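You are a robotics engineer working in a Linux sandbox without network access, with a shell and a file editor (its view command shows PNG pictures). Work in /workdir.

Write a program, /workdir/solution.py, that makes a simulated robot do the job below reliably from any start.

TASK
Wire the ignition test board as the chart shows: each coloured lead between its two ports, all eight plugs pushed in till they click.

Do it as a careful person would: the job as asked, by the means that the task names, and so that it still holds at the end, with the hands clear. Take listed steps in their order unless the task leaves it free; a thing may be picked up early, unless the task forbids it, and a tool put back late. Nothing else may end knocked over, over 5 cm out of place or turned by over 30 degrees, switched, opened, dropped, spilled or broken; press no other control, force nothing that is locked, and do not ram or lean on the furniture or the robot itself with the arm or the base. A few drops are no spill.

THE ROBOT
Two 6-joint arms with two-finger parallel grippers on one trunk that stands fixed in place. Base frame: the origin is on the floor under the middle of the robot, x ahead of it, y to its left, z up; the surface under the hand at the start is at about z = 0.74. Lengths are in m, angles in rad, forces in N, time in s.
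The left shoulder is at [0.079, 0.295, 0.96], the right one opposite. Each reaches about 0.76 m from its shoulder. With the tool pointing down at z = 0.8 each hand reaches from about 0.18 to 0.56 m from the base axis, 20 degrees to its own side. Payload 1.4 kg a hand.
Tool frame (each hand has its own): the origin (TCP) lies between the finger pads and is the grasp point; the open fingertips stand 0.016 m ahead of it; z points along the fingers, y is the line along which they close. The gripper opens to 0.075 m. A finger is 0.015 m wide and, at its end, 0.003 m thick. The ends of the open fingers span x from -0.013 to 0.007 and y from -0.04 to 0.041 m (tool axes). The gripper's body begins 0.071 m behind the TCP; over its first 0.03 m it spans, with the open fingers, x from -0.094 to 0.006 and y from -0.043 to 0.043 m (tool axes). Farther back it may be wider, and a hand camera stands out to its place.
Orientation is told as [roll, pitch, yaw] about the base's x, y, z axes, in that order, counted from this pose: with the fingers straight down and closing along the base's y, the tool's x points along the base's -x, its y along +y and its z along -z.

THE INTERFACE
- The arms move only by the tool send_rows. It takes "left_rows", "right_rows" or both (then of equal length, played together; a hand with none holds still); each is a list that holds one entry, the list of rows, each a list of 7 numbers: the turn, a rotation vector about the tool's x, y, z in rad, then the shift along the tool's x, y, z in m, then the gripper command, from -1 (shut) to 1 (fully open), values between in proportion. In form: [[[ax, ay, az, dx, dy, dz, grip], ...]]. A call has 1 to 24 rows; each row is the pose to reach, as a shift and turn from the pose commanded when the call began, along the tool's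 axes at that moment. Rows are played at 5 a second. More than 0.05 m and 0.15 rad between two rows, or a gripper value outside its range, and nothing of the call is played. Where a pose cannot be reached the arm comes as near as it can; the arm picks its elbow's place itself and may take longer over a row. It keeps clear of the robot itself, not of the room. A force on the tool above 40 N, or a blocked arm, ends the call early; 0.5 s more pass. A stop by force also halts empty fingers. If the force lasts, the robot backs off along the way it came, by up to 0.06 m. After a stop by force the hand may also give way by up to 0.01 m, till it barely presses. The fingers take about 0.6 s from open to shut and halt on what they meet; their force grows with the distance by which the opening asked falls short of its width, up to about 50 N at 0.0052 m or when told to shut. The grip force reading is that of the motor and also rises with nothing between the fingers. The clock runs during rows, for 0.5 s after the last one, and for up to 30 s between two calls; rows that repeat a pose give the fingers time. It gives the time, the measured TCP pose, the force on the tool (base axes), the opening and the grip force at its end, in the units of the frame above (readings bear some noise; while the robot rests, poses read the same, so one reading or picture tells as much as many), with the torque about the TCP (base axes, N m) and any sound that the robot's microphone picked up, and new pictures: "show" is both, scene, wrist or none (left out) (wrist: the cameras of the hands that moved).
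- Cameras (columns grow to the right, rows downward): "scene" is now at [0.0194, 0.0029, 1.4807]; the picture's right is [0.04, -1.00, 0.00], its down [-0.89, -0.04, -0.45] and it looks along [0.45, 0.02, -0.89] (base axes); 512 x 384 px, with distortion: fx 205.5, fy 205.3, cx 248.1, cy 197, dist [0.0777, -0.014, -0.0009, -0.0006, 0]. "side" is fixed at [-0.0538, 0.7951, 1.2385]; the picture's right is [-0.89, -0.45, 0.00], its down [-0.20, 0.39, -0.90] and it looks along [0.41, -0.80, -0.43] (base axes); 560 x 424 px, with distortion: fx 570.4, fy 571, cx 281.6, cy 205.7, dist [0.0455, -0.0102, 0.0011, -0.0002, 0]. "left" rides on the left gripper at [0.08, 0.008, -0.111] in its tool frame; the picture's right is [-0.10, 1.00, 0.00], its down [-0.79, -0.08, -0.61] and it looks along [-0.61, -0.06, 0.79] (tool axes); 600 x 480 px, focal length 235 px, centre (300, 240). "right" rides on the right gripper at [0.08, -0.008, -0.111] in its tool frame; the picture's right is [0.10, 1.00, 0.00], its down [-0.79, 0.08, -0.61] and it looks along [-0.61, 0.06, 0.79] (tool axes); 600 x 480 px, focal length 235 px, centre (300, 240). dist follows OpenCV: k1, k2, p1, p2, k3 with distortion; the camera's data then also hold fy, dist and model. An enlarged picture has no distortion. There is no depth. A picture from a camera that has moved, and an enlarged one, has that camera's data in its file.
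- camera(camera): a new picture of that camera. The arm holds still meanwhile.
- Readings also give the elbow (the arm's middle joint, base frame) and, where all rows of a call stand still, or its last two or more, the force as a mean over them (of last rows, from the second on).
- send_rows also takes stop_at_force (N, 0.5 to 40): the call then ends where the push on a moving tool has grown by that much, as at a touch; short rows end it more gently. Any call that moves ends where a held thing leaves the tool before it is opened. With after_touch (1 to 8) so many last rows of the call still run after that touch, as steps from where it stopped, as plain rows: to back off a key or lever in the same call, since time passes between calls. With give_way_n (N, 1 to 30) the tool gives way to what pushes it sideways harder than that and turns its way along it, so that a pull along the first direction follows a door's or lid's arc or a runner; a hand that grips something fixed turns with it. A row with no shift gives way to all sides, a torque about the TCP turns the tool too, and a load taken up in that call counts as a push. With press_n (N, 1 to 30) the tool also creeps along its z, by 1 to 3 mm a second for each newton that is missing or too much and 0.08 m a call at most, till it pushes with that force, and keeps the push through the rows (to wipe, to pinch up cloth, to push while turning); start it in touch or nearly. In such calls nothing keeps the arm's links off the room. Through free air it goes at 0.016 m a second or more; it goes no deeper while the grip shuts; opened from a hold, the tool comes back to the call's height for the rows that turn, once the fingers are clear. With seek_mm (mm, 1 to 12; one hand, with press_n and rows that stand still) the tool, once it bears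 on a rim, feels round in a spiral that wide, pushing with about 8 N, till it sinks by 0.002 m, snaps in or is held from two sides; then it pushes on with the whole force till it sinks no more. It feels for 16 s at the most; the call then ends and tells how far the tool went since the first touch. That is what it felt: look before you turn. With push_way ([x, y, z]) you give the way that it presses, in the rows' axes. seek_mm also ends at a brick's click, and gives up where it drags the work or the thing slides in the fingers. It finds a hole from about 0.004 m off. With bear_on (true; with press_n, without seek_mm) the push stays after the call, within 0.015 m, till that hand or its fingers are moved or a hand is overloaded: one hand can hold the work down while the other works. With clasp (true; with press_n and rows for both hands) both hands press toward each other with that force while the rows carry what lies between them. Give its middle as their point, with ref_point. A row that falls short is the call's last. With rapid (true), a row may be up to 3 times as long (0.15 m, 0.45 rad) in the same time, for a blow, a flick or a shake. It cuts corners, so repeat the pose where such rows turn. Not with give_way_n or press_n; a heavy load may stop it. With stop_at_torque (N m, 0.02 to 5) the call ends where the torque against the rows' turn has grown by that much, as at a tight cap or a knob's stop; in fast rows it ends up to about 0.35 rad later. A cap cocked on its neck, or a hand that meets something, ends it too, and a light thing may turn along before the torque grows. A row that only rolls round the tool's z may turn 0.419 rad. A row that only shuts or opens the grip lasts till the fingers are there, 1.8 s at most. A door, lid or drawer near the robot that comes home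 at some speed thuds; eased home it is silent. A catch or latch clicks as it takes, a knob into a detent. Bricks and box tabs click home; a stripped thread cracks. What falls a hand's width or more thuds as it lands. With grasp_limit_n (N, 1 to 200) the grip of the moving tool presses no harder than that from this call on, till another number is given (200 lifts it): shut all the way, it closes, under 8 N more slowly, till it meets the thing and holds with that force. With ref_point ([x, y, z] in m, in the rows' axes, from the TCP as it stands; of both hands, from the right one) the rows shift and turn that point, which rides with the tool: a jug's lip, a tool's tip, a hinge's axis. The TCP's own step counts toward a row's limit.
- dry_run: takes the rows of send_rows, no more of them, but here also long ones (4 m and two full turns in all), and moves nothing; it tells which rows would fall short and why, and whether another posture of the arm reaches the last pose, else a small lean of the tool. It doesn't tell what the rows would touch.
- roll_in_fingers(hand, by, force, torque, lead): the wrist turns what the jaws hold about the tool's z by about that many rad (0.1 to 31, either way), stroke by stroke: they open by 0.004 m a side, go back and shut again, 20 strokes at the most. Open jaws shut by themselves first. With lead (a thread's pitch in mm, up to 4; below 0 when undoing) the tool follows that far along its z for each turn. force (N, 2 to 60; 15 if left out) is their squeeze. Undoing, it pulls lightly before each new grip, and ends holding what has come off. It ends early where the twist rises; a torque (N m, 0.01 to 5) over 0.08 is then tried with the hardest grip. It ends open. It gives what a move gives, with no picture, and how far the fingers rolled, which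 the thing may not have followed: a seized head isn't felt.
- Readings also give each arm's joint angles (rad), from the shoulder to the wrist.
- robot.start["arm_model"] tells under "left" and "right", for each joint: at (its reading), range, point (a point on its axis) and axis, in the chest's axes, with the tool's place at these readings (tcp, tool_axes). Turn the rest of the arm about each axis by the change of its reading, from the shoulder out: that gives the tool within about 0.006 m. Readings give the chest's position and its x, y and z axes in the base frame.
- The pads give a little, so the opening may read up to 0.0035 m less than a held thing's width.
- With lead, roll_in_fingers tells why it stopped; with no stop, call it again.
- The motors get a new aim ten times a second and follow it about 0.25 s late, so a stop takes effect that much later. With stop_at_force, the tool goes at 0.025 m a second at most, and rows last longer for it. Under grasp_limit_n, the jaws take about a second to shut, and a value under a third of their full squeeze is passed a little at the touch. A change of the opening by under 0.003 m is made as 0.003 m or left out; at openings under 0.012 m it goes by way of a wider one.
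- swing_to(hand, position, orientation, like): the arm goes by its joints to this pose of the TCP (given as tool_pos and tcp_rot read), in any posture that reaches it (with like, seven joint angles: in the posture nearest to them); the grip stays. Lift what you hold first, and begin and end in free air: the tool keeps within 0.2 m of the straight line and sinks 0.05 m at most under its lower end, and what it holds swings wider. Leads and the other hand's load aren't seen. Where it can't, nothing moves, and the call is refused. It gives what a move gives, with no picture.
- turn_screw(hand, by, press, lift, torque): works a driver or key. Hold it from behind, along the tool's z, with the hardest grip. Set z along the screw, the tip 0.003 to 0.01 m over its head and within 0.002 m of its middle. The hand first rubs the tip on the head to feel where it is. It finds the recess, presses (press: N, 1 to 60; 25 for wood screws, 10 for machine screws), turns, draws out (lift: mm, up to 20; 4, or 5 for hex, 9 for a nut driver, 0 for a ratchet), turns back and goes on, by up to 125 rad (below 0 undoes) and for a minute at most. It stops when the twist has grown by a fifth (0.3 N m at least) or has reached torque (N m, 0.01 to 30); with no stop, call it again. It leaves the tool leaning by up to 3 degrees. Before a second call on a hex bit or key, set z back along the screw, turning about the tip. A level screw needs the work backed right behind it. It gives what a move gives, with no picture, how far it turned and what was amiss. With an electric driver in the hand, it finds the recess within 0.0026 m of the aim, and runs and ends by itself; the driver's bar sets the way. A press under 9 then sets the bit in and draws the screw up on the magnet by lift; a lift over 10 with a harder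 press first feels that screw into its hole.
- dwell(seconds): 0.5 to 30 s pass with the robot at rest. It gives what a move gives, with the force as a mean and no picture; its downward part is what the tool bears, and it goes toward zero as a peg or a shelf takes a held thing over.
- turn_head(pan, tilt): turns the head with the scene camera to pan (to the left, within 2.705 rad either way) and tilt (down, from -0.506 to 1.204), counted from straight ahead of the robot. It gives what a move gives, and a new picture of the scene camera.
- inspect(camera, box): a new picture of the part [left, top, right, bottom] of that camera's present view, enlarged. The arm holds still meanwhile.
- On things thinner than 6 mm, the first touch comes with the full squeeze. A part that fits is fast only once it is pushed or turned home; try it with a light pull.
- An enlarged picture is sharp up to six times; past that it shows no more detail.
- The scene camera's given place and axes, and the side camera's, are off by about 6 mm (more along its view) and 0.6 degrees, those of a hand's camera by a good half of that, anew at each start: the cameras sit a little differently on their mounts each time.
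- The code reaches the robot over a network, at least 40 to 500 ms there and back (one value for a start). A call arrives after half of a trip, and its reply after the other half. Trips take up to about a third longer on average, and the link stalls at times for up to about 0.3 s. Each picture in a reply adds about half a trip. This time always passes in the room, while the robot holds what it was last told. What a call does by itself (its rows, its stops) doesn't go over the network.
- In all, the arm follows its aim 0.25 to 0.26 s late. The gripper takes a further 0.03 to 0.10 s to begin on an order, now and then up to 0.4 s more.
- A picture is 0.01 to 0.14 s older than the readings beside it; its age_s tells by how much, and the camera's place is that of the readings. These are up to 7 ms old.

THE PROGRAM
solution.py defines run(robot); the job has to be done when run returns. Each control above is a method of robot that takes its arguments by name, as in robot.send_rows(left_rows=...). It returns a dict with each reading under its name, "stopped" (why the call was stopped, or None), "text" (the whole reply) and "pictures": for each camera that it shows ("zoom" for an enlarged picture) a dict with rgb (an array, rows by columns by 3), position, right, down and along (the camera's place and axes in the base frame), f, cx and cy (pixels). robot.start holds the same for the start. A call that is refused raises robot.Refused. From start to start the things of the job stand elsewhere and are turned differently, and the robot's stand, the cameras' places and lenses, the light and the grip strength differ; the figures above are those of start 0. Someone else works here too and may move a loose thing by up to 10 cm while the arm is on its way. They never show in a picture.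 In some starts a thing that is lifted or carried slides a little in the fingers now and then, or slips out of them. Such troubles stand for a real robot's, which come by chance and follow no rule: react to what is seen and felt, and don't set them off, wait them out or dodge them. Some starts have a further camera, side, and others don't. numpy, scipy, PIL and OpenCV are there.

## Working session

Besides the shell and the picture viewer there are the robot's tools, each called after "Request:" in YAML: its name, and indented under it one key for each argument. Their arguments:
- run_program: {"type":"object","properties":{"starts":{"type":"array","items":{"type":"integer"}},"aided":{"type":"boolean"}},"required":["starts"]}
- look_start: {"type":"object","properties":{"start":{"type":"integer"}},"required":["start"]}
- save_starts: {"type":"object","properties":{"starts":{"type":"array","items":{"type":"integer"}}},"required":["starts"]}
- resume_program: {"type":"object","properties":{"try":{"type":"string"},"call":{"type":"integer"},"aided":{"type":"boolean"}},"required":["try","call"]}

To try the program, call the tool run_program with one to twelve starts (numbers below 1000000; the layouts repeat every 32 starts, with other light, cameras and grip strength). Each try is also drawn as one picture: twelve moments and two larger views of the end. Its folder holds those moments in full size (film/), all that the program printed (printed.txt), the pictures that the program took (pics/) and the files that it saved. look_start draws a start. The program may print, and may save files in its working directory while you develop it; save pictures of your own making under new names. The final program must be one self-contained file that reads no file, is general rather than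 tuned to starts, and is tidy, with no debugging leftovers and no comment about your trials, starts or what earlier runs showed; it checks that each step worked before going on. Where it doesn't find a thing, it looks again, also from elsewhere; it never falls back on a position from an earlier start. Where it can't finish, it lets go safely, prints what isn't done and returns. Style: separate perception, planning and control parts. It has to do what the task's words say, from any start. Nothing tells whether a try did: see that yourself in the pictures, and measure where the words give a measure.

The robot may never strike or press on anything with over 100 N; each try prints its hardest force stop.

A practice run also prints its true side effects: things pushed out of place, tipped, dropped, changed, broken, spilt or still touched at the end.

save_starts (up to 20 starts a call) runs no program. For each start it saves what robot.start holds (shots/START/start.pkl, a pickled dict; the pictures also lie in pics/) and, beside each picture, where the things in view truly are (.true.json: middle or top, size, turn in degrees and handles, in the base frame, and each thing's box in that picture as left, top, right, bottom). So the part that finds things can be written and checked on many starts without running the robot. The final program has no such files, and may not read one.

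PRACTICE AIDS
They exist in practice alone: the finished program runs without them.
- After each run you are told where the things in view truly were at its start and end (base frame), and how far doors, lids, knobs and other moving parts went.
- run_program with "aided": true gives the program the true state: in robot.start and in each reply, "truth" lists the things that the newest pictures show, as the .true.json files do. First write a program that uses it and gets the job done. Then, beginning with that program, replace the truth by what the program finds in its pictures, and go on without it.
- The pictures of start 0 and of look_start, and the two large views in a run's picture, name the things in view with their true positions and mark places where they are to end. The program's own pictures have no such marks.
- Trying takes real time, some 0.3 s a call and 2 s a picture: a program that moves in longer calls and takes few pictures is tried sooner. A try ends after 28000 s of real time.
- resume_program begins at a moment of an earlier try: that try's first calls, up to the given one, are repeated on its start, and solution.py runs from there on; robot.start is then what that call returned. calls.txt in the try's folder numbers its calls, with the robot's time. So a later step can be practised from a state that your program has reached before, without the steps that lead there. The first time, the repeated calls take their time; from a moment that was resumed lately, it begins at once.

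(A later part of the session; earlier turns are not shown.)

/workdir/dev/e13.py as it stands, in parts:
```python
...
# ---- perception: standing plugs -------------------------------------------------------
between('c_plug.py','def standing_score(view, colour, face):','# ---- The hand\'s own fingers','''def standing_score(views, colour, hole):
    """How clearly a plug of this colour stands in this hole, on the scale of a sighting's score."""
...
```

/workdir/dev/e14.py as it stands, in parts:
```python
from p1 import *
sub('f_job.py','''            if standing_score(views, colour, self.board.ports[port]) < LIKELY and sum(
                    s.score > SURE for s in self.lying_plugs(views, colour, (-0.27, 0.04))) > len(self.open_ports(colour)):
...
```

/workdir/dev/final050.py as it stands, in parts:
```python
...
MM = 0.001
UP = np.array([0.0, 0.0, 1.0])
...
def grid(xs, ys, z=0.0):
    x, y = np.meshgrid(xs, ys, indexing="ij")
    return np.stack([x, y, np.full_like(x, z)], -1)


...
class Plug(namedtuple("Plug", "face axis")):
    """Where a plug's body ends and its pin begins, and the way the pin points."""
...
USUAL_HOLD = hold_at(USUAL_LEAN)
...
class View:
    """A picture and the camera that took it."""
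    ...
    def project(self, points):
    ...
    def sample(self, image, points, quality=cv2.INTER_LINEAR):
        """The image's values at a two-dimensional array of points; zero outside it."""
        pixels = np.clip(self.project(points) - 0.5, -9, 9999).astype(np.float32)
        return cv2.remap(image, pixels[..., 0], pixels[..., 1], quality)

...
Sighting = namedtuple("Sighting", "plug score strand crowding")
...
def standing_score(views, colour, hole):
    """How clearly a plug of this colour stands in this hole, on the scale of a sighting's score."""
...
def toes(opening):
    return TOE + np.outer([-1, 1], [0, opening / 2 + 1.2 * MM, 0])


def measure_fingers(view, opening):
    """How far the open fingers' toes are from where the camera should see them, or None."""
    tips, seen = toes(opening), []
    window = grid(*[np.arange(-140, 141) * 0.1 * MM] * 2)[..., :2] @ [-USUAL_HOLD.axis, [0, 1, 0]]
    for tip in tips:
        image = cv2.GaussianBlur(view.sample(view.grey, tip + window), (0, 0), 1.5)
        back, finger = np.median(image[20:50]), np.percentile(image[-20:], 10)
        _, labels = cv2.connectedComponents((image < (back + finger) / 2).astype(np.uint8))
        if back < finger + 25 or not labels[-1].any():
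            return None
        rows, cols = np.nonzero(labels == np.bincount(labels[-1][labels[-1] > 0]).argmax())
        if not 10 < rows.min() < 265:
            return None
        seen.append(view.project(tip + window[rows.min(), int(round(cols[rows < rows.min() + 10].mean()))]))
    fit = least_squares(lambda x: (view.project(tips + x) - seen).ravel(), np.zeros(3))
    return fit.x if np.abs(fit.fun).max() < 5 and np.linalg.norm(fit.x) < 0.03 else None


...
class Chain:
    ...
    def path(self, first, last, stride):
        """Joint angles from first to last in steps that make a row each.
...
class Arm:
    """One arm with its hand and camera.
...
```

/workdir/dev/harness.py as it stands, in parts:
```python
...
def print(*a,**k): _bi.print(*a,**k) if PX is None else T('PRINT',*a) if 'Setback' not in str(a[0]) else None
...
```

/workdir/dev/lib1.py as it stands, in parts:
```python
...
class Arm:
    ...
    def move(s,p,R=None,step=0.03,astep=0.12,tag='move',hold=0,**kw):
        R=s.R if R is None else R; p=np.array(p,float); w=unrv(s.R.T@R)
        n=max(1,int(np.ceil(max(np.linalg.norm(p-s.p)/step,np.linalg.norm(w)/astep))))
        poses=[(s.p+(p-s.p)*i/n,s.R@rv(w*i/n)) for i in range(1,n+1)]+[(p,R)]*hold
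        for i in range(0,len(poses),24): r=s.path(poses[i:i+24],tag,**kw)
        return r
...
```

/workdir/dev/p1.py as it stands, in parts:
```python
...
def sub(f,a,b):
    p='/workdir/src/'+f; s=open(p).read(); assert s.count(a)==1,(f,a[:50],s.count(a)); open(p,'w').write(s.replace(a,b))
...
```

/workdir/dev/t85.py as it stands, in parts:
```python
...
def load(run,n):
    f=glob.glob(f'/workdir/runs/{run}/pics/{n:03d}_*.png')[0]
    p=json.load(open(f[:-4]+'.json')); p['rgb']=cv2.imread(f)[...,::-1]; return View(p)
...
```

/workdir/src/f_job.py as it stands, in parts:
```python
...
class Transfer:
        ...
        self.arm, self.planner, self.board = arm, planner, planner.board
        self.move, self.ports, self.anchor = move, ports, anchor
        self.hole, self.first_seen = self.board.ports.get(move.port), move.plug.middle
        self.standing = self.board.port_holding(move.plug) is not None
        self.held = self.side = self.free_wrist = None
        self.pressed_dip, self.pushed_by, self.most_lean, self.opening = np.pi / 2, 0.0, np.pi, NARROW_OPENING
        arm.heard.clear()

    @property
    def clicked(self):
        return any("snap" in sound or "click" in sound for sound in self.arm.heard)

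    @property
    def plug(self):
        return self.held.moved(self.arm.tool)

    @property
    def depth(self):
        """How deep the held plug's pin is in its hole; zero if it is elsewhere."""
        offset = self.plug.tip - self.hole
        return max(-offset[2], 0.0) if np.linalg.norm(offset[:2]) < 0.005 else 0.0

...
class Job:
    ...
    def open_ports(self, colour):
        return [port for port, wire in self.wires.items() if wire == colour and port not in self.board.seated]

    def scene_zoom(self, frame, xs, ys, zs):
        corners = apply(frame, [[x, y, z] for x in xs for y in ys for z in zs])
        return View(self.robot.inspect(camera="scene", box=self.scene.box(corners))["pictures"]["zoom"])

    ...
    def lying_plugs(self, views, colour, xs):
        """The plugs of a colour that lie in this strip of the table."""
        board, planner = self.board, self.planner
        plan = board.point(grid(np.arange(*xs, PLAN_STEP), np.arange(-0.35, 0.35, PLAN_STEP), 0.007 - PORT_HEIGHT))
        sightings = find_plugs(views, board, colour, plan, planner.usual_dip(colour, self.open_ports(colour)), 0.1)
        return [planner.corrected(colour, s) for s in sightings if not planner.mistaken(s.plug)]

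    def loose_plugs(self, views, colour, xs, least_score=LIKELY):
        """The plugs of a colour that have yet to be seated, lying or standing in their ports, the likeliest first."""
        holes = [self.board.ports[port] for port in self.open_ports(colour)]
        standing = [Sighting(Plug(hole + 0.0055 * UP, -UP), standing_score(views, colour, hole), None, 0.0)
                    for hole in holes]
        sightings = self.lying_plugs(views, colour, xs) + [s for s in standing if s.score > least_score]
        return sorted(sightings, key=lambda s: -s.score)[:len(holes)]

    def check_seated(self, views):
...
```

View /workdir/dev/out.png

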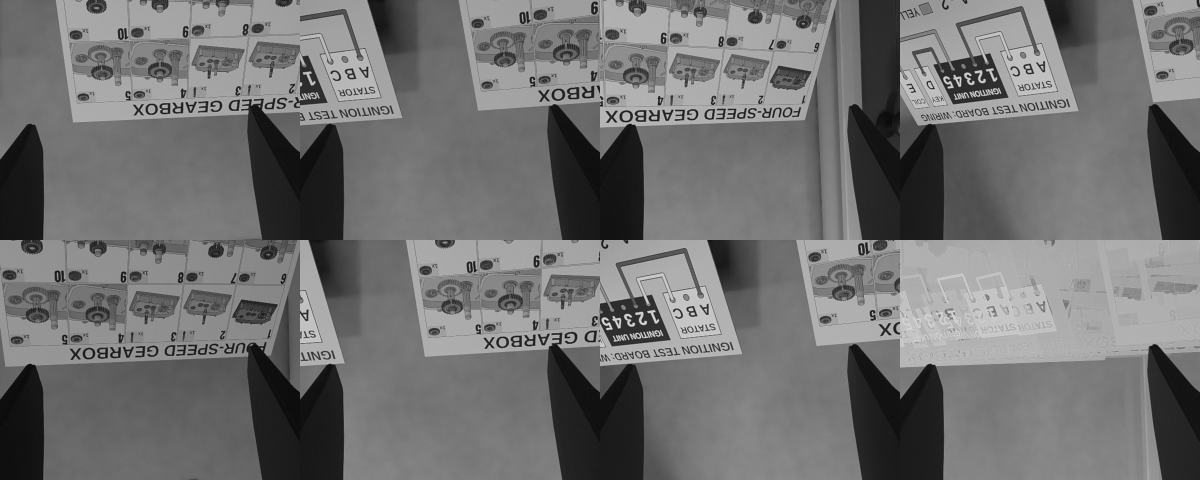

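```bash
cd /workdir; cat > dev/t89.py <<'EOF'
import sys,pickle,glob,itertools; sys.path.insert(0,'/workdir/dev')
import final050 as S, numpy as np, cv2
from final050 import *
def un(r):
    r=dict(r); r['pictures']={k:{**p,'rgb':cv2.imdecode(p['rgb'],1)} for k,p in r.get('pictures',{}).items()}; return r
def mf(view, opening,K=1.8,C=15,O=15):
    tips, seen = toes(opening), []
    window = grid(*[np.arange(-140, 141) * 0.1 * MM] * 2)[..., :2] @ [-USUAL_HOLD.axis, [0, 1, 0]]
    for tip in tips:
        image = cv2.GaussianBlur(view.sample(view.grey, tip + window), (0, 0), 1.5)
        back, finger = np.median(image[20:50]), np.percentile(image[-20:], 10)
        dark = (image < min((back + finger) / 2, K*finger+C)).astype(np.uint8)
        if O: dark=cv2.morphologyEx(dark,cv2.MORPH_OPEN,cv2.getStructuringElement(cv2.MORPH_ELLIPSE,(O,O)))
        _, labels = cv2.connectedComponents(dark)
        if back < finger + 25 or not labels[-1].any():
            return None
        rows, cols = np.nonzero(labels == np.bincount(labels[-1][labels[-1] > 0]).argmax())
        if not 10 < rows.min() < 265:
            return None
        seen.append(view.project(tip + window[rows.min(), int(round(cols[rows < rows.min() + 10].mean()))]))
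    fit = least_squares(lambda x: (view.project(tips + x) - seen).ravel(), np.zeros(3))
    return fit.x if np.abs(fit.fun).max() < 5 and np.linalg.norm(fit.x) < 0.03 else None
for f in sorted(glob.glob('/workdir/runs/051_*/log2.pkl')):
    L=pickle.load(open(f,'rb'))
    class R: start=un(L[0][2])
    for hand in ('left','right'):
        arm=S.Arm(R,hand); vs=[]
        for n,kw,r in L[1:]:
            if n=='turn_head': break
            if n=='inspect' and kw['camera']==hand:
                v=S.View(un(r)['pictures']['zoom']); v.pose=arm.mount; vs.append(v)
        ref=[s for s in (measure_fingers(v,arm.width) for v in vs) if s is not None][-1]
        print(f[14:27],hand[0],*[' '.join('-' if s is None else '%.1f'%(np.linalg.norm(s-ref)*1e3) for s in (mf(v,arm.width,*a) for v in vs)).ljust(28) for a in ((9,99,0),(1.8,15,0),(1.8,15,15),(1.5,12,11))])
EOF
python3 dev/t89.py
```

```text
051_start1/lo l 0.1 0.0                      0.2 0.2                      0.4 0.4                      0.5 0.5                     
051_start1/lo r 0.2 0.0                      0.2 0.2                      0.1 0.2                      0.2 0.3                     
051_start11/l l - 0.3 0.0                    - 0.4 0.2                    0.5 0.4 0.3                  0.5 0.4 0.3                 
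051_start11/l r 0.1 - 0.0                    0.0 0.2 0.0                  0.2 0.2 0.2                  0.2 0.4 0.2                 
051_start338/ l 0.2 0.0                      0.2 0.1                      0.2 0.1                      0.2 0.3                     
051_start338/ r 0.0 7.9 0.0                  0.1 0.0 0.1                  0.1 0.0 0.2                  0.2 0.2 0.2                 
051_start47/l l - - - 0.0 0.0                - - - 0.3 0.1                0.4 0.2 - 0.4 0.4            0.4 0.2 - 0.4 0.4           
051_start47/l r 0.2 - 0.0                    0.0 0.1 0.1                  0.0 0.1 0.1                  0.1 0.3 0.2                 
051_start56/l l - 0.2 - - - - 0.0            1.4 0.1 - 0.2 0.9 0.2 0.2    0.1 0.2 - 0.2 0.4 0.2 0.2    0.2 0.3 - 0.2 0.2 0.2 0.3   
051_start56/l r 0.0 - 0.0                    0.0 0.2 0.0                  0.0 0.4 0.2                  0.2 0.4 0.2                 
051_start8/lo l - 0.1 0.0                    0.1 0.4 0.3                  0.2 0.4 0.4                  0.3 0.4 0.5                 
051_start8/lo r 0.2 0.0                      0.2 0.0                      0.2 0.1                      0.2 0.2                     
```

```bash
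cd /workdir/dev; cat > e15.py <<'EOF'
from p1 import *
sub('c_plug.py','''        _, labels = cv2.connectedComponents((image < (back + finger) / 2).astype(np.uint8))
''','''        dark = (image < min((back + finger) / 2, 1.8 * finger + 15)).astype(np.uint8)
        dark = cv2.morphologyEx(dark, cv2.MORPH_OPEN, cv2.getStructuringElement(cv2.MORPH_ELLIPSE, (15, 15)))
        _, labels = cv2.connectedComponents(dark)
''')
sub('f_job.py','''        holes = [self.board.ports[port] for port in self.open_ports(colour)]
        standing = [Sighting(Plug(hole + 0.0055 * UP, -UP), standing_score(views, colour, hole), None, 0.0)
                    for hole in holes]
        sightings = self.lying_plugs(views, colour, xs) + [s for s in standing if s.score > least_score]
        return sorted(sightings, key=lambda s: -s.score)[:len(holes)]
''','''        sightings, ports = self.lying_plugs(views, colour, xs), self.open_ports(colour)
        for port in ports:
            hole = self.board.ports[port]
            score = standing_score(views, colour, hole) + 0.2 * (port == self.begun_port)
            if score > least_score:
                sightings.append(Sighting(Plug(hole + 0.0055 * UP, -UP), score, None, 0.0))
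        return sorted(sightings, key=lambda s: -s.score)[:len(ports)]
''')
sub('f_job.py','''    def scene_zoom(self, frame, xs, ys, zs):''','''    @property
    def begun_port(self):
        """The port of the last move that seated nothing; it may have left its plug standing there."""
        return next((move.port for move in reversed(self.planner.failures) if move.port), None)

    def scene_zoom(self, frame, xs, ys, zs):''')
EOF
python3 e15.py; cd ..; dev/build.sh final; python3 dev/lint.py; cp solution.py dev/final050.py; dev/build.sh dev None 1200; cp solution.py dev/sol052.py
```

```text
undefined set()
unused set()
long [] 1987
```

Request:
run_program:
  starts: [336,338,118,119,120,121,122,123,124,125,126,127]
  aided: true

```text
start 336: the program ran to its end; ended at 472 s after 378 calls; force stops 0; side effects: none; picture: runs/052_start336/film.png
truly, at the start (base frame, m): red lead middle [0.306, 0.036, 0.742]; red bullet plug middle [0.297, 0.235, 0.746], turned 11.0 degrees; red bullet plug middle [0.315, -0.163, 0.746], turned -178.0 degrees; white lead middle [0.336, 0.094, 0.742]; white bullet plug middle [0.336, 0.252, 0.746], turned 178.0 degrees; white bullet plug middle [0.336, -0.066, 0.746], turned 7.0 degrees; yellow lead middle [0.374, 0.092, 0.742]; yellow bullet plug middle [0.375, 0.291, 0.746], turned 177.0 degrees; yellow bullet plug middle [0.373, -0.107, 0.746], turned 161.0 degrees; green lead middle [0.407, 0.031, 0.742]; green bullet plug middle [0.405, 0.19, 0.746], turned 2.0 degrees; green bullet plug middle [0.41, -0.128, 0.746], turned 13.0 degrees; thrust washer middle [0.332, 0.4, 0.748], turned 90.0 degrees; case dowel middle [0.39, 0.4, 0.754], turned 90.0 degrees; countershaft middle [0.5, 0.395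, 0.795], turned 90.0 degrees; shift drum middle [0.45, 0.445, 0.791], turned 90.0 degrees
truly, at the end (base frame, m): red lead middle [0.492, 0.193, 0.886]; red bullet plug middle [0.483, 0.288, 0.786], turned -177.0 degrees; red bullet plug middle [0.483, 0.103, 0.786], turned -80.0 degrees; white lead middle [0.489, 0.17, 0.874]; white bullet plug middle [0.483, 0.212, 0.786], turned 177.0 degrees; white bullet plug middle [0.483, 0.141, 0.786], turned -29.0 degrees; yellow lead middle [0.502, -0.057, 0.88]; yellow bullet plug middle [0.483, 0.027, 0.786], turned -85.0 degrees; yellow bullet plug middle [0.483, -0.157, 0.786], turned 5.0 degrees; green lead middle [0.489, -0.041, 0.875]; green bullet plug middle [0.483, -0.011, 0.786], turned -102.0 degrees; green bullet plug middle [0.483, -0.08, 0.786], turned 29.0 degrees; shift drum middle [0.45, 0.445, 0.791], turned 90.0 degrees; case dowel middle [0.39, 0.45, 0.754], turned 90.0 degrees; thrust washer middle [0.332, 0.45, 0.748], turned 90.0 degrees; case dowel middle [0.39, 0.4, 0.754], turned 90.0 degrees
seated 8 calls 379 setbacks 0 rests 1

start 338: the program ran to its end; ended at 582 s after 416 calls; force stops 0; side effects: none; picture: runs/052_start338/film.png
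truly, at the start (base frame, m): red lead middle [0.304, 0.023, 0.742]; red bullet plug middle [0.304, 0.222, 0.746], turned 8.0 degrees; red bullet plug middle [0.303, -0.176, 0.746], turned 179.0 degrees; white lead middle [0.34, 0.01, 0.742]; white bullet plug middle [0.341, 0.169, 0.746], turned 178.0 degrees; white bullet plug middle [0.34, -0.149, 0.746], turned 7.0 degrees; yellow lead middle [0.371, 0.054, 0.742]; yellow bullet plug middle [0.373, 0.253, 0.746], turned 177.0 degrees; yellow bullet plug middle [0.369, -0.145, 0.746], turned 160.0 degrees; green lead middle [0.414, -0.035, 0.742]; green bullet plug middle [0.411, 0.124, 0.746], turned 2.0 degrees; green bullet plug middle [0.418, -0.194, 0.746], turned 13.0 degrees; case dowel middle [0.39, 0.35, 0.754], turned 90.0 degrees; thrust washer middle [0.332, 0.35, 0.748], turned 90.0 degrees; countershaft middle [0.5, 0.345, 0.795], turned 90.0 degrees; shift drum middle [0.45, 0.395, 0.791], turned 90.0 degrees
truly, at the end (base frame, m): red lead middle [0.491, 0.136, 0.885]; red bullet plug middle [0.483, 0.238, 0.786], turned 176.0 degrees; red bullet plug middle [0.483, 0.053, 0.786], turned -102.0 degrees; white lead middle [0.49, 0.118, 0.874]; white bullet plug middle [0.483, 0.162, 0.786], turned 176.0 degrees; white bullet plug middle [0.483, 0.091, 0.786], turned -46.0 degrees; yellow lead middle [0.506, -0.115, 0.882]; yellow bullet plug middle [0.483, -0.023, 0.786], turned 176.0 degrees; yellow bullet plug middle [0.483, -0.207, 0.786], turned -4.0 degrees; green lead middle [0.498, -0.09, 0.873]; green bullet plug middle [0.483, -0.061, 0.786], turned -137.0 degrees; green bullet plug middle [0.483, -0.13, 0.786], turned -20.0 degrees; shift drum middle [0.45, 0.395, 0.791], turned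 90.0 degrees; case dowel middle [0.39, 0.4, 0.754], turned 90.0 degrees; thrust washer middle [0.332, 0.4, 0.748], turned 90.0 degrees; blue work t-shirt middle [0.468, -0.407, 0.783], its own corners (two of the hem, then the upper outer ends) [[0.585, -0.441, 0.742], [0.515, -0.3, 0.742], [0.464, -0.329, 0.749], [0.493, -0.449, 0.741]], the middle of its top edge [0.401, -0.303, 0.745], 12% lying open
seated 8 calls 417 setbacks 1 rests 4

start 118: the program ran to its end; ended at 539 s after 409 calls; force stops 0; side effects: none; picture: runs/052_start118/film.png
truly, at the start (base frame, m): red lead middle [0.298, 0.09, 0.742]; red bullet plug middle [0.299, 0.289, 0.746], turned 8.0 degrees; red bullet plug middle [0.298, -0.109, 0.746], turned 179.0 degrees; white lead middle [0.335, 0.046, 0.742]; white bullet plug middle [0.336, 0.205, 0.746], turned 178.0 degrees; white bullet plug middle [0.335, -0.113, 0.746], turned 7.0 degrees; yellow lead middle [0.378, 0.014, 0.742]; yellow bullet plug middle [0.381, 0.214, 0.746], turned 177.0 degrees; yellow bullet plug middle [0.377, -0.184, 0.746], turned 160.0 degrees; green lead middle [0.41, 0.02, 0.742]; green bullet plug middle [0.41, 0.179, 0.746], turned 1.0 degrees; green bullet plug middle [0.409, -0.139, 0.746], turned 11.0 degrees; thrust washer middle [0.332, 0.35, 0.748], turned 90.0 degrees; case dowel middle [0.39, 0.35, 0.754], turned 90.0 degrees; countershaft middle [0.5, 0.345, 0.795], turned 90.0 degrees; shift drum middle [0.45, 0.395, 0.791], turned 90.0 degrees
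truly, at the end (base frame, m): red lead middle [0.489, 0.138, 0.885]; red bullet plug middle [0.483, 0.238, 0.786], turned 175.0 degrees; red bullet plug middle [0.483, 0.053, 0.786], turned -99.0 degrees; white lead middle [0.49, 0.121, 0.874]; white bullet plug middle [0.483, 0.162, 0.786], turned -176.0 degrees; white bullet plug middle [0.483, 0.091, 0.786], turned -37.0 degrees; yellow lead middle [0.5, -0.112, 0.884]; yellow bullet plug middle [0.483, -0.023, 0.786], turned -167.0 degrees; yellow bullet plug middle [0.483, -0.207, 0.786], turned 6.0 degrees; green lead middle [0.5, -0.088, 0.872]; green bullet plug middle [0.483, -0.061, 0.786], turned -144.0 degrees; green bullet plug middle [0.483, -0.13, 0.786], turned 22.0 degrees; shift drum middle [0.45, 0.395, 0.791], turned 90.0 degrees; case dowel middle [0.39, 0.4, 0.754], turned 90.0 degrees; thrust washer middle [0.332, 0.4, 0.748], turned 90.0 degrees; blue work t-shirt middle [0.469, -0.407, 0.783], its own corners (two of the hem, then the upper outer ends) [[0.585, -0.441, 0.742], [0.515, -0.299, 0.742], [0.464, -0.329, 0.749], [0.493, -0.449, 0.741]], the middle of its top edge [0.401, -0.303, 0.745], 12% lying open
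seated 8 calls 410 setbacks 0 rests 3

start 119: the program ran to its end; ended at 492 s after 362 calls; force stops 0; side effects: none; picture: runs/052_start119/film.png
truly, at the start (base frame, m): red lead middle [0.339, 0.101, 0.742]; red bullet plug middle [0.333, 0.3, 0.746], turned 11.0 degrees; red bullet plug middle [0.345, -0.098, 0.746], turned -179.0 degrees; white lead middle [0.377, 0.153, 0.743]; white bullet plug middle [0.356, 0.311, 0.746], turned -174.0 degrees; white bullet plug middle [0.406, -0.003, 0.746], turned 13.0 degrees; yellow lead middle [0.404, 0.188, 0.744]; yellow bullet plug middle [0.429, 0.384, 0.746], turned -178.0 degrees; yellow bullet plug middle [0.363, -0.007, 0.746], turned -5.0 degrees; green lead middle [0.451, 0.075, 0.742]; green bullet plug middle [0.454, 0.234, 0.746], turned 0.0 degrees; green bullet plug middle [0.449, -0.084, 0.746], turned 11.0 degrees; blue work t-shirt middle [0.519, -0.307, 0.783], its own corners (two of the hem, then the upper outer ends) [[0.635, -0.341, 0.742], [0.565, -0.199, 0.742], [0.514, -0.229, 0.749], [0.543, -0.349, 0.741]], the middle of its top edge [0.451, -0.203, 0.745], 12% lying open; thrust washer middle [0.382, 0.45, 0.748], turned 90.0 degrees; case dowel middle [0.44, 0.45, 0.754], turned 90.0 degrees; thrust washer middle [0.382, 0.5, 0.748], turned 90.0 degrees
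truly, at the end (base frame, m): red lead middle [0.547, 0.241, 0.885]; red bullet plug middle [0.533, 0.338, 0.786], turned -179.0 degrees; red bullet plug middle [0.533, 0.153, 0.786], turned -68.0 degrees; white lead middle [0.543, 0.217, 0.872]; white bullet plug middle [0.533, 0.262, 0.786], turned -158.0 degrees; white bullet plug middle [0.533, 0.191, 0.786], turned -60.0 degrees; yellow lead middle [0.561, -0.044, 0.859]; yellow bullet plug middle [0.533, -0.107, 0.786], turned -92.0 degrees; yellow bullet plug middle [0.533, 0.077, 0.786], turned -35.0 degrees; green lead middle [0.541, 0.013, 0.874]; green bullet plug middle [0.533, 0.039, 0.786], turned -135.0 degrees; green bullet plug middle [0.533, -0.03, 0.786], turned 32.0 degrees; shift drum middle [0.5, 0.495, 0.791], turned 90.0 degrees; thrust washer middle [0.382, 0.45, 0.748], turned 90.0 degrees; thrust washer middle [0.382, 0.5, 0.748], turned 90.0 degrees; case dowel middle [0.44, 0.45, 0.754], turned 90.0 degrees
seated 8 calls 363 setbacks 0 rests 2

start 120: the program ran to its end; ended at 633 s after 389 calls; force stops 0; side effects: none; picture: runs/052_start120/film.png
truly, at the start (base frame, m): red lead middle [0.359, 0.093, 0.742]; red bullet plug middle [0.373, 0.291, 0.746], turned 175.0 degrees; red bullet plug middle [0.344, -0.106, 0.746], turned -4.0 degrees; white lead middle [0.402, 0.132, 0.742]; white bullet plug middle [0.422, 0.29, 0.746], turned 168.0 degrees; white bullet plug middle [0.397, -0.026, 0.746], turned 1.0 degrees; yellow lead middle [0.385, 0.011, 0.744]; yellow bullet plug middle [0.467, 0.191, 0.746], turned 150.0 degrees; yellow bullet plug middle [0.336, -0.18, 0.746], turned -6.0 degrees; green lead middle [0.429, -0.047, 0.742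]; green bullet plug middle [0.444, 0.111, 0.746], turned 0.0 degrees; green bullet plug middle [0.415, -0.206, 0.746], turned -3.0 degrees; thrust washer middle [0.382, 0.35, 0.748], turned 90.0 degrees; case dowel middle [0.44, 0.35, 0.754], turned 90.0 degrees; thrust washer middle [0.382, 0.4, 0.748], turned 90.0 degrees; case dowel middle [0.44, 0.4, 0.754], turned 90.0 degrees
truly, at the end (base frame, m): red lead middle [0.549, 0.138, 0.884]; red bullet plug middle [0.533, 0.238, 0.786], turned 179.0 degrees; red bullet plug middle [0.533, 0.053, 0.786], turned -82.0 degrees; white lead middle [0.542, 0.116, 0.871]; white bullet plug middle [0.533, 0.162, 0.786], turned -159.0 degrees; white bullet plug middle [0.533, 0.091, 0.786], turned -109.0 degrees; yellow lead middle [0.548, -0.109, 0.883]; yellow bullet plug middle [0.533, -0.023, 0.786], turned -55.0 degrees; yellow bullet plug middle [0.533, -0.207, 0.786], turned -23.0 degrees; green lead middle [0.543, -0.092, 0.875]; green bullet plug middle [0.533, -0.061, 0.786], turned -142.0 degrees; green bullet plug middle [0.533, -0.13, 0.786], turned -3.0 degrees; shift drum middle [0.5, 0.395, 0.791], turned 90.0 degrees; thrust washer middle [0.382, 0.4, 0.748], turned 90.0 degrees; case dowel middle [0.44, 0.4, 0.754], turned 90.0 degrees; thrust washer middle [0.382, 0.35, 0.748], turned 90.0 degrees
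seated 8 calls 390 setbacks 0 rests 2

start 121: the program ran to its end; ended at 543 s after 387 calls; force stops 0; side effects: none; picture: runs/052_start121/film.png
truly, at the start (base frame, m): red lead middle [0.364, -0.013, 0.742]; red bullet plug middle [0.387, 0.181, 0.746], turned 3.0 degrees; red bullet plug middle [0.339, -0.207, 0.746], turned 178.0 degrees; white lead middle [0.346, -0.041, 0.744]; white bullet plug middle [0.306, 0.112, 0.746], turned 20.0 degrees; white bullet plug middle [0.4, -0.19, 0.746], turned -157.0 degrees; yellow lead middle [0.413, -0.107, 0.742]; yellow bullet plug middle [0.427, 0.091, 0.746], turned 171.0 degrees; yellow bullet plug middle [0.396, -0.305, 0.746], turned 171.0 degrees; green lead middle [0.462, -0.09, 0.742]; green bullet plug middle [0.464, 0.069, 0.746], turned 0.0 degrees; green bullet plug middle [0.459, -0.249, 0.746], turned 11.0 degrees; purple marked gear middle [0.37, 0.51, 0.748], turned 90.0 degrees; thrust washer middle [0.382, 0.3, 0.748], turned 90.0 degrees; blue work t-shirt middle [0.518, -0.507, 0.783], its own corners (two of the hem, then the upper outer ends) [[0.635, -0.541, 0.742], [0.565, -0.4, 0.742], [0.514, -0.429, 0.749], [0.543, -0.549, 0.741]], the middle of its top edge [0.451, -0.403, 0.745], 12% lying open; case dowel middle [0.44, 0.3, 0.754], turned 90.0 degrees
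truly, at the end (base frame, m): red lead middle [0.544, 0.04, 0.886]; red bullet plug middle [0.533, 0.138, 0.786], turned -176.0 degrees; red bullet plug middle [0.533, -0.047, 0.786], turned -69.0 degrees; white lead middle [0.538, 0.015, 0.874]; white bullet plug middle [0.533, 0.062, 0.786], turned 145.0 degrees; white bullet plug middle [0.533, -0.009, 0.786], turned 4.0 degrees; yellow lead middle [0.547, -0.207, 0.883]; yellow bullet plug middle [0.533, -0.123, 0.786], turned -110.0 degrees; yellow bullet plug middle [0.533, -0.307, 0.786], turned -3.0 degrees; green lead middle [0.544, -0.187, 0.873]; green bullet plug middle [0.533, -0.161, 0.786], turned -88.0 degrees; green bullet plug middle [0.533, -0.23, 0.786], turned -22.0 degrees; purple marked gear middle [0.37, 0.51, 0.748], turned 90.0 degrees; blue work t-shirt middle [0.518, -0.507, 0.783], its own corners (two of the hem, then the upper outer ends) [[0.635, -0.541, 0.742], [0.565, -0.4, 0.742], [0.514, -0.429, 0.749], [0.543, -0.549, 0.741]], the middle of its top edge [0.451, -0.403, 0.745], 12% lying open; thrust washer middle [0.382, 0.3, 0.748], turned 90.0 degrees; shift drum middle [0.5, 0.295, 0.791], turned 90.0 degrees
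seated 8 calls 388 setbacks 1 rests 3

start 122: the program ran to its end; ended at 647 s after 473 calls; force stops 0; side effects: none; picture: runs/052_start122/film.png
truly, at the start (base frame, m): red lead middle [0.352, 0.049, 0.742]; red bullet plug middle [0.358, 0.248, 0.746], turned 11.0 degrees; red bullet plug middle [0.346, -0.15, 0.746], turned 177.0 degrees; white lead middle [0.379, 0.042, 0.742]; white bullet plug middle [0.385, 0.201, 0.746], turned 171.0 degrees; white bullet plug middle [0.379, -0.117, 0.746], turned 175.0 degrees; yellow lead middle [0.403, 0.082, 0.742]; yellow bullet plug middle [0.391, 0.281, 0.746], turned -179.0 degrees; yellow bullet plug middle [0.415, -0.117, 0.746], turned -178.0 degrees; green lead middle [0.457, 0.031, 0.742]; green bullet plug middle [0.459, 0.19, 0.746], turned 1.0 degrees; green bullet plug middle [0.457, -0.128, 0.746], turned 11.0 degrees; thrust washer middle [0.382, 0.4, 0.748], turned 90.0 degrees; case dowel middle [0.44, 0.4, 0.754], turned 90.0 degrees; thrust washer middle [0.382, 0.45, 0.748], turned 90.0 degrees; case dowel middle [0.44, 0.45, 0.754], turned 90.0 degrees
truly, at the end (base frame, m): red lead middle [0.547, 0.19, 0.885]; red bullet plug middle [0.533, 0.288, 0.786], turned -177.0 degrees; red bullet plug middle [0.533, 0.103, 0.786], turned -70.0 degrees; white lead middle [0.546, 0.165, 0.871]; white bullet plug middle [0.533, 0.212, 0.786], turned -159.0 degrees; white bullet plug middle [0.533, 0.141, 0.786], turned -55.0 degrees; yellow lead middle [0.543, -0.05, 0.88]; yellow bullet plug middle [0.533, 0.027, 0.786], turned -101.0 degrees; yellow bullet plug middle [0.533, -0.157, 0.786], turned -3.0 degrees; green lead middle [0.544, -0.04, 0.874];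 green bullet plug middle [0.533, -0.011, 0.786], turned -118.0 degrees; green bullet plug middle [0.533, -0.08, 0.786], turned 15.0 degrees; thrust washer middle [0.382, 0.45, 0.748], turned 90.0 degrees; shift drum middle [0.5, 0.445, 0.791], turned 90.0 degrees; thrust washer middle [0.382, 0.4, 0.748], turned 90.0 degrees; case dowel middle [0.44, 0.45, 0.754], turned 90.0 degrees
seated 8 calls 474 setbacks 0 rests 2

start 123: the program ran to its end; ended at 669 s after 439 calls; force stops 0; side effects: none; picture: runs/052_start123/film.png
truly, at the start (base frame, m): red lead middle [0.34, 0.007, 0.742]; red bullet plug middle [0.334, 0.206, 0.746], turned 10.0 degrees; red bullet plug middle [0.346, -0.192, 0.746], turned -179.0 degrees; white lead middle [0.382, 0.004, 0.742]; white bullet plug middle [0.38, 0.162, 0.746], turned 179.0 degrees; white bullet plug middle [0.384, -0.156, 0.746], turned 8.0 degrees; yellow lead middle [0.444, 0.062, 0.742]; yellow bullet plug middle [0.462, 0.26, 0.746], turned 173.0 degrees; yellow bullet plug middle [0.427, -0.137, 0.746], turned 155.0 degrees; green lead middle [0.457, -0.045, 0.742]; green bullet plug middle [0.461, 0.114, 0.746], turned 0.0 degrees; green bullet plug middle [0.454, -0.204, 0.746], turned 11.0 degrees; thrust washer middle [0.382, 0.35, 0.748], turned 90.0 degrees; case dowel middle [0.44, 0.35, 0.754], turned 90.0 degrees; thrust washer middle [0.382, 0.4, 0.748], turned 90.0 degrees; case dowel middle [0.44, 0.4, 0.754], turned 90.0 degrees
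truly, at the end (base frame, m): red lead middle [0.546, 0.14, 0.885]; red bullet plug middle [0.533, 0.238, 0.786], turned 173.0 degrees; red bullet plug middle [0.533, 0.053, 0.786], turned -65.0 degrees; white lead middle [0.546, 0.112, 0.87]; white bullet plug middle [0.533, 0.162, 0.786], turned 174.0 degrees; white bullet plug middle [0.533, 0.091, 0.786], turned -79.0 degrees; yellow lead middle [0.55, -0.107, 0.883]; yellow bullet plug middle [0.533, -0.023, 0.786], turned -105.0 degrees; yellow bullet plug middle [0.533, -0.207, 0.786], turned 11.0 degrees; green lead middle [0.545, -0.086, 0.873]; green bullet plug middle [0.533, -0.061, 0.786], turned -116.0 degrees; green bullet plug middle [0.533, -0.13, 0.786], turned 17.0 degrees; shift drum middle [0.5, 0.395, 0.791], turned 90.0 degrees; thrust washer middle [0.382, 0.4, 0.748], turned 90.0 degrees; case dowel middle [0.44, 0.4, 0.754], turned 90.0 degrees; thrust washer middle [0.382, 0.35, 0.748], turned 90.0 degrees
seated 8 calls 440 setbacks 1 rests 3

start 124: the program ran to its end; ended at 696 s after 454 calls; force stops 0; side effects: none; picture: runs/052_start124/film.png
truly, at the start (base frame, m): red lead middle [0.304, 0.024, 0.742]; red bullet plug middle [0.302, 0.223, 0.746], turned 9.0 degrees; red bullet plug middle [0.305, -0.175, 0.746], turned 180.0 degrees; white lead middle [0.337, 0.098, 0.742]; white bullet plug middle [0.333, 0.257, 0.746], turned 180.0 degrees; white bullet plug middle [0.34, -0.061, 0.746], turned 9.0 degrees; yellow lead middle [0.373, 0.075, 0.742]; yellow bullet plug middle [0.384, 0.274, 0.746], turned 175.0 degrees; yellow bullet plug middle [0.364, -0.124, 0.746], turned 175.0 degrees; green lead middle [0.395, 0.035, 0.742]; green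 bullet plug middle [0.423, 0.189, 0.746], turned 160.0 degrees; green bullet plug middle [0.393, -0.124, 0.746], turned 4.0 degrees; case dowel middle [0.39, 0.4, 0.754], turned 90.0 degrees; thrust washer middle [0.332, 0.4, 0.748], turned 90.0 degrees; countershaft middle [0.5, 0.395, 0.795], turned 90.0 degrees; shift drum middle [0.45, 0.445, 0.791], turned 90.0 degrees
truly, at the end (base frame, m): red lead middle [0.488, 0.195, 0.886]; red bullet plug middle [0.483, 0.288, 0.786], turned -175.0 degrees; red bullet plug middle [0.483, 0.103, 0.786], turned -66.0 degrees; white lead middle [0.494, 0.164, 0.872]; white bullet plug middle [0.483, 0.212, 0.786], turned -176.0 degrees; white bullet plug middle [0.483, 0.141, 0.786], turned -67.0 degrees; yellow lead middle [0.512, -0.056, 0.875]; yellow bullet plug middle [0.483, 0.027, 0.786], turned -90.0 degrees; yellow bullet plug middle [0.483, -0.157, 0.786], turned -4.0 degrees; green lead middle [0.493, -0.047, 0.875]; green bullet plug middle [0.483, -0.011, 0.786], turned 168.0 degrees; green bullet plug middle [0.483, -0.08, 0.786], turned 15.0 degrees; shift drum middle [0.45, 0.445, 0.791], turned 90.0 degrees; case dowel middle [0.39, 0.45, 0.754], turned 90.0 degrees; thrust washer middle [0.332, 0.45, 0.748], turned 90.0 degrees; case dowel middle [0.39, 0.4, 0.754], turned 90.0 degrees
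seated 8 calls 455 setbacks 0 rests 1

start 125: the program ran to its end; ended at 690 s after 482 calls; force stops 0; side effects: none; picture: runs/052_start125/film.png
truly, at the start (base frame, m): red lead middle [0.347, 0.073, 0.742]; red bullet plug middle [0.345, 0.272, 0.746], turned 9.0 degrees; red bullet plug middle [0.348, -0.126, 0.746], turned 180.0 degrees; white lead middle [0.386, 0.055, 0.742]; white bullet plug middle [0.387, 0.214, 0.746], turned 178.0 degrees; white bullet plug middle [0.385, -0.104, 0.746], turned 7.0 degrees; yellow lead middle [0.427, 0.041, 0.742]; yellow bullet plug middle [0.429, 0.24, 0.746], turned 177.0 degrees; yellow bullet plug middle [0.425, -0.158, 0.746], turned 160.0 degrees; green lead middle [0.464, 0.02, 0.742]; green bullet plug middle [0.463, 0.18, 0.746], turned 2.0 degrees; green bullet plug middle [0.466, -0.138, 0.746], turned 12.0 degrees; thrust washer middle [0.382, 0.4, 0.748], turned 90.0 degrees; blue work t-shirt middle [0.518, -0.357, 0.783], its own corners (two of the hem, then the upper outer ends) [[0.635, -0.391, 0.742], [0.565, -0.25, 0.742], [0.514, -0.279, 0.749], [0.543, -0.399, 0.741]], the middle of its top edge [0.451, -0.253, 0.745], 12% lying open; case dowel middle [0.44, 0.4, 0.754], turned 90.0 degrees; thrust washer middle [0.382, 0.45, 0.748], turned 90.0 degrees
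truly, at the end (base frame, m): red lead middle [0.547, 0.189, 0.885]; red bullet plug middle [0.533, 0.288, 0.786], turned 174.0 degrees; red bullet plug middle [0.533, 0.103, 0.786], turned -68.0 degrees; white lead middle [0.542, 0.171, 0.874]; white bullet plug middle [0.533, 0.212, 0.786], turned -180.0 degrees; white bullet plug middle [0.533, 0.141, 0.786], turned -24.0 degrees; yellow lead middle [0.551, -0.056, 0.882]; yellow bullet plug middle [0.533, 0.027, 0.786], turned -89.0 degrees; yellow bullet plug middle [0.533, -0.157, 0.786], turned 6.0 degrees; green lead middle [0.543, -0.035, 0.873]; green bullet plug middle [0.533, -0.011, 0.786], turned -103.0 degrees; green bullet plug middle [0.533, -0.08, 0.786], turned 14.0 degrees; shift drum middle [0.5, 0.445, 0.791], turned 90.0 degrees; thrust washer middle [0.382, 0.45, 0.748], turned 90.0 degrees; thrust washer middle [0.382, 0.4, 0.748], turned 90.0 degrees; case dowel middle [0.44, 0.4, 0.754], turned 90.0 degrees
seated 8 calls 483 setbacks 0 rests 4

start 126: the program ran to its end; ended at 568 s after 435 calls; force stops 0; side effects: none; picture: runs/052_start126/film.png
truly, at the start (base frame, m): red lead middle [0.35, 0.12, 0.742]; red bullet plug middle [0.364, 0.318, 0.746], turned 4.0 degrees; red bullet plug middle [0.336, -0.079, 0.746], turned 175.0 degrees; white lead middle [0.44, 0.177, 0.742]; white bullet plug middle [0.441, 0.336, 0.746], turned 178.0 degrees; white bullet plug middle [0.441, 0.018, 0.746], turned 6.0 degrees; yellow lead middle [0.415, 0.06, 0.742]; yellow bullet plug middle [0.42, 0.259, 0.746], turned 176.0 degrees; yellow bullet plug middle [0.411, -0.139, 0.746], turned 157.0 degrees; green lead middle [0.462, 0.056, 0.742]; green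 bullet plug middle [0.464, 0.215, 0.746], turned 0.0 degrees; green bullet plug middle [0.46, -0.103, 0.746], turned 11.0 degrees; thrust washer middle [0.382, 0.4, 0.748], turned 90.0 degrees; case dowel middle [0.44, 0.4, 0.754], turned 90.0 degrees; thrust washer middle [0.382, 0.45, 0.748], turned 90.0 degrees; shift drum middle [0.5, 0.445, 0.791], turned 90.0 degrees
truly, at the end (base frame, m): red lead middle [0.544, 0.19, 0.886]; red bullet plug middle [0.533, 0.288, 0.786], turned 175.0 degrees; red bullet plug middle [0.533, 0.103, 0.786], turned -66.0 degrees; white lead middle [0.543, 0.167, 0.873]; white bullet plug middle [0.533, 0.212, 0.786], turned -177.0 degrees; white bullet plug middle [0.533, 0.141, 0.786], turned -66.0 degrees; yellow lead middle [0.548, -0.055, 0.883]; yellow bullet plug middle [0.533, 0.027, 0.786], turned -100.0 degrees; yellow bullet plug middle [0.533, -0.157, 0.786], turned 2.0 degrees; green lead middle [0.542, -0.036, 0.874]; green bullet plug middle [0.533, -0.011, 0.786], turned -121.0 degrees; green bullet plug middle [0.533, -0.08, 0.786], turned 35.0 degrees; shift drum middle [0.5, 0.445, 0.791], turned 90.0 degrees; thrust washer middle [0.382, 0.45, 0.748], turned 90.0 degrees; thrust washer middle [0.382, 0.4, 0.748], turned 90.0 degrees; case dowel middle [0.44, 0.4, 0.754], turned 90.0 degrees
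seated 8 calls 436 setbacks 0 rests 3

start 127: the program ran to its end; ended at 481 s after 410 calls; force stops 0; side effects: none; picture: runs/052_start127/film.png
truly, at the start (base frame, m): red lead middle [0.283, 0.029, 0.742]; red bullet plug middle [0.291, 0.228, 0.746], turned 6.0 degrees; red bullet plug middle [0.274, -0.169, 0.746], turned 177.0 degrees; white lead middle [0.321, -0.005, 0.742]; white bullet plug middle [0.32, 0.153, 0.746], turned 179.0 degrees; white bullet plug middle [0.322, -0.165, 0.746], turned 8.0 degrees; yellow lead middle [0.379, 0.089, 0.742]; yellow bullet plug middle [0.408, 0.286, 0.746], turned 170.0 degrees; yellow bullet plug middle [0.352, -0.108, 0.746], turned 152.0 degrees; green lead middle [0.406, 0.035, 0.742]; green bullet plug middle [0.406, 0.194, 0.746], turned 1.0 degrees; green bullet plug middle [0.406, -0.124, 0.746], turned 12.0 degrees; case dowel middle [0.39, 0.4, 0.754], turned 90.0 degrees; thrust washer middle [0.332, 0.4, 0.748], turned 90.0 degrees; countershaft middle [0.5, 0.395, 0.795], turned 90.0 degrees; shift drum middle [0.45, 0.445, 0.791], turned 90.0 degrees
truly, at the end (base frame, m): red lead middle [0.511, 0.178, 0.832]; red bullet plug middle [0.483, 0.288, 0.786], turned 162.0 degrees; red bullet plug middle [0.483, 0.103, 0.786], turned -40.0 degrees; white lead middle [0.492, 0.172, 0.874]; white bullet plug middle [0.483, 0.212, 0.786], turned -175.0 degrees; white bullet plug middle [0.483, 0.141, 0.786], turned -29.0 degrees; yellow lead middle [0.498, -0.055, 0.882]; yellow bullet plug middle [0.483, 0.027, 0.786], turned -46.0 degrees; yellow bullet plug middle [0.483, -0.157, 0.786], turned 1.0 degrees; green lead middle [0.488, -0.039, 0.875]; green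 bullet plug middle [0.483, -0.011, 0.786], turned -84.0 degrees; green bullet plug middle [0.483, -0.08, 0.786], turned 14.0 degrees; shift drum middle [0.45, 0.445, 0.791], turned 90.0 degrees; case dowel middle [0.39, 0.45, 0.754], turned 90.0 degrees; thrust washer middle [0.332, 0.45, 0.748], turned 90.0 degrees; case dowel middle [0.39, 0.4, 0.754], turned 90.0 degrees
seated 8 calls 411 setbacks 0 rests 1
```

```bash
cd /workdir; for d in runs/052_*; do echo "== $d fingers: $(grep -c ' fingers' $d/trace.txt) none $(grep -c 'fingers None' $d/trace.txt)"; grep -h "SETBACK\|HANDVIEWS\|PRINT\|NOLOC\| stands" $d/trace.txt | grep -v "All eight" | cut -c1-110 | head -12;  grep -h "CHOOSE" $d/trace.txt | grep -v "weak \[\]" | sed 's/truth.*weak/weak/' | cut -c1-140; done
```

```text
== runs/052_start118 fingers: 4 none 0
== runs/052_start119 fingers: 4 none 0
229  NOLOC  err[-11.3 1.5 -0.6][0.2 -3.1 2.4]
== runs/052_start120 fingers: 4 none 0
 98  stands green 5 0.8 
 98  stands green 5 0.8 
== runs/052_start121 fingers: 4 none 0
 12 SETBACK the board's ports were not all seen
 12 PRINT Looking again: the board's ports were not all seen
184  stands green 5 0.61 
257  stands yellow 5 0.52 
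== runs/052_start122 fingers: 4 none 0
 55  NOLOC tip[1.5 0.3 32.4] tilt[0.2 0.3] err[5.7 2.4 5.9][-4.1 1.0 3.6]
385  stands yellow E 0.8 
385  stands yellow E 0.8 
== runs/052_start123 fingers: 5 none 0
118 SETBACK could not get the fingers round the white plug
233  stands green 5 0.54 
== runs/052_start124 fingers: 4 none 0
115  stands white 1 0.93 
362  stands yellow E 0.8 
362  stands yellow E 0.8 
== runs/052_start125 fingers: 4 none 0
== runs/052_start126 fingers: 4 none 0
 16  NOLOC  err[0.0 0.0 0.0][0.0 0.0 0.0]
== runs/052_start127 fingers: 4 none 0
 32  NOLOC tip[0.5 -0.4 30.4] tilt[-0.0 0.1] err[27.8 -0.5 21.9][6.1 0.9 -4.5]
 34  NOLOC tip[24.0 -1.2 41.4] tilt[-0.3 0.2] err[28.0 0.3 22.3][6.1 0.9 -4.5]
== runs/052_start336 fingers: 4 none 0
290  stands yellow E 0.8 
290  stands yellow E 0.8 
== runs/052_start338 fingers: 4 none 0
349 SETBACK the right arm was stopped on its way
349 PRINT While clearing off: the right arm was stopped on its way
378  stands green 5 0.57 
```

```bash
cd /workdir; python3 dev/tr.py 052.338 338 362 | cut -c1-200; echo; python3 dev/tr.py 052.127 22 42 | cut -c1-170; python3 - <<'EOF'
import pickle,cv2,numpy as np
L=pickle.load(open('/workdir/runs/052_start121/log2.pkl','rb'))
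ims=[]
for k in range(8,18):
    n,kw,r=L[k]; print(k,n,kw if n!='send_rows' else '')
    if n=='inspect' and kw['camera']=='scene' or n=='turn_head':
        p=list(r['pictures'].values())[0]; ims.append(cv2.resize(cv2.imdecode(p['rgb'],1)[...,::-1],(400,300)))
cv2.imwrite('/workdir/dev/out.png',np.vstack([np.hstack(ims[:3]),np.hstack(ims[3:6])]))
EOF
```

```text
338 354 rg5 (-65,66)h122 5/-30:h120d18 @370[11,4,L7] REST(-158,31)

8 inspect {'camera': 'right', 'box': [211.1064553840962, 140.1895157813562, 388.6495237188452, 282.2239704491554]}
9 turn_head {'pan': 0, 'tilt': 1.05}
10 inspect {'camera': 'scene', 'box': [211.1840234783279, 54.08078519726162, 334.31854611231205, 146.43167717274974]}
11 inspect {'camera': 'scene', 'box': [195.5617218786471, 145.50033896672488, 280.89505521198043, 209.50033896672488]}
12 inspect {'camera': 'scene', 'box': [260.5762190974649, 145.33551722461704, 345.9095524307982, 209.33551722461704]}
13 turn_head {'pan': 0.25, 'tilt': 0.95}
14 inspect {'camera': 'scene', 'box': [232.76647896195217, 172.7647016973042, 318.0998122952855, 236.7647016973042]}
15 inspect {'camera': 'scene', 'box': [297.6248927807944, 184.79984213156192, 388.1910527960925, 252.72446214303545]}
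16 inspect {'camera': 'scene', 'box': [198.85930196513064, 184.51608658165713, 320.4330157375319, 275.6963719109581]}
17 inspect {'camera': 'scene', 'box': [277.4203171870561, 198.20684415188816, 416.7034940599913, 302.66922680658956]}
```

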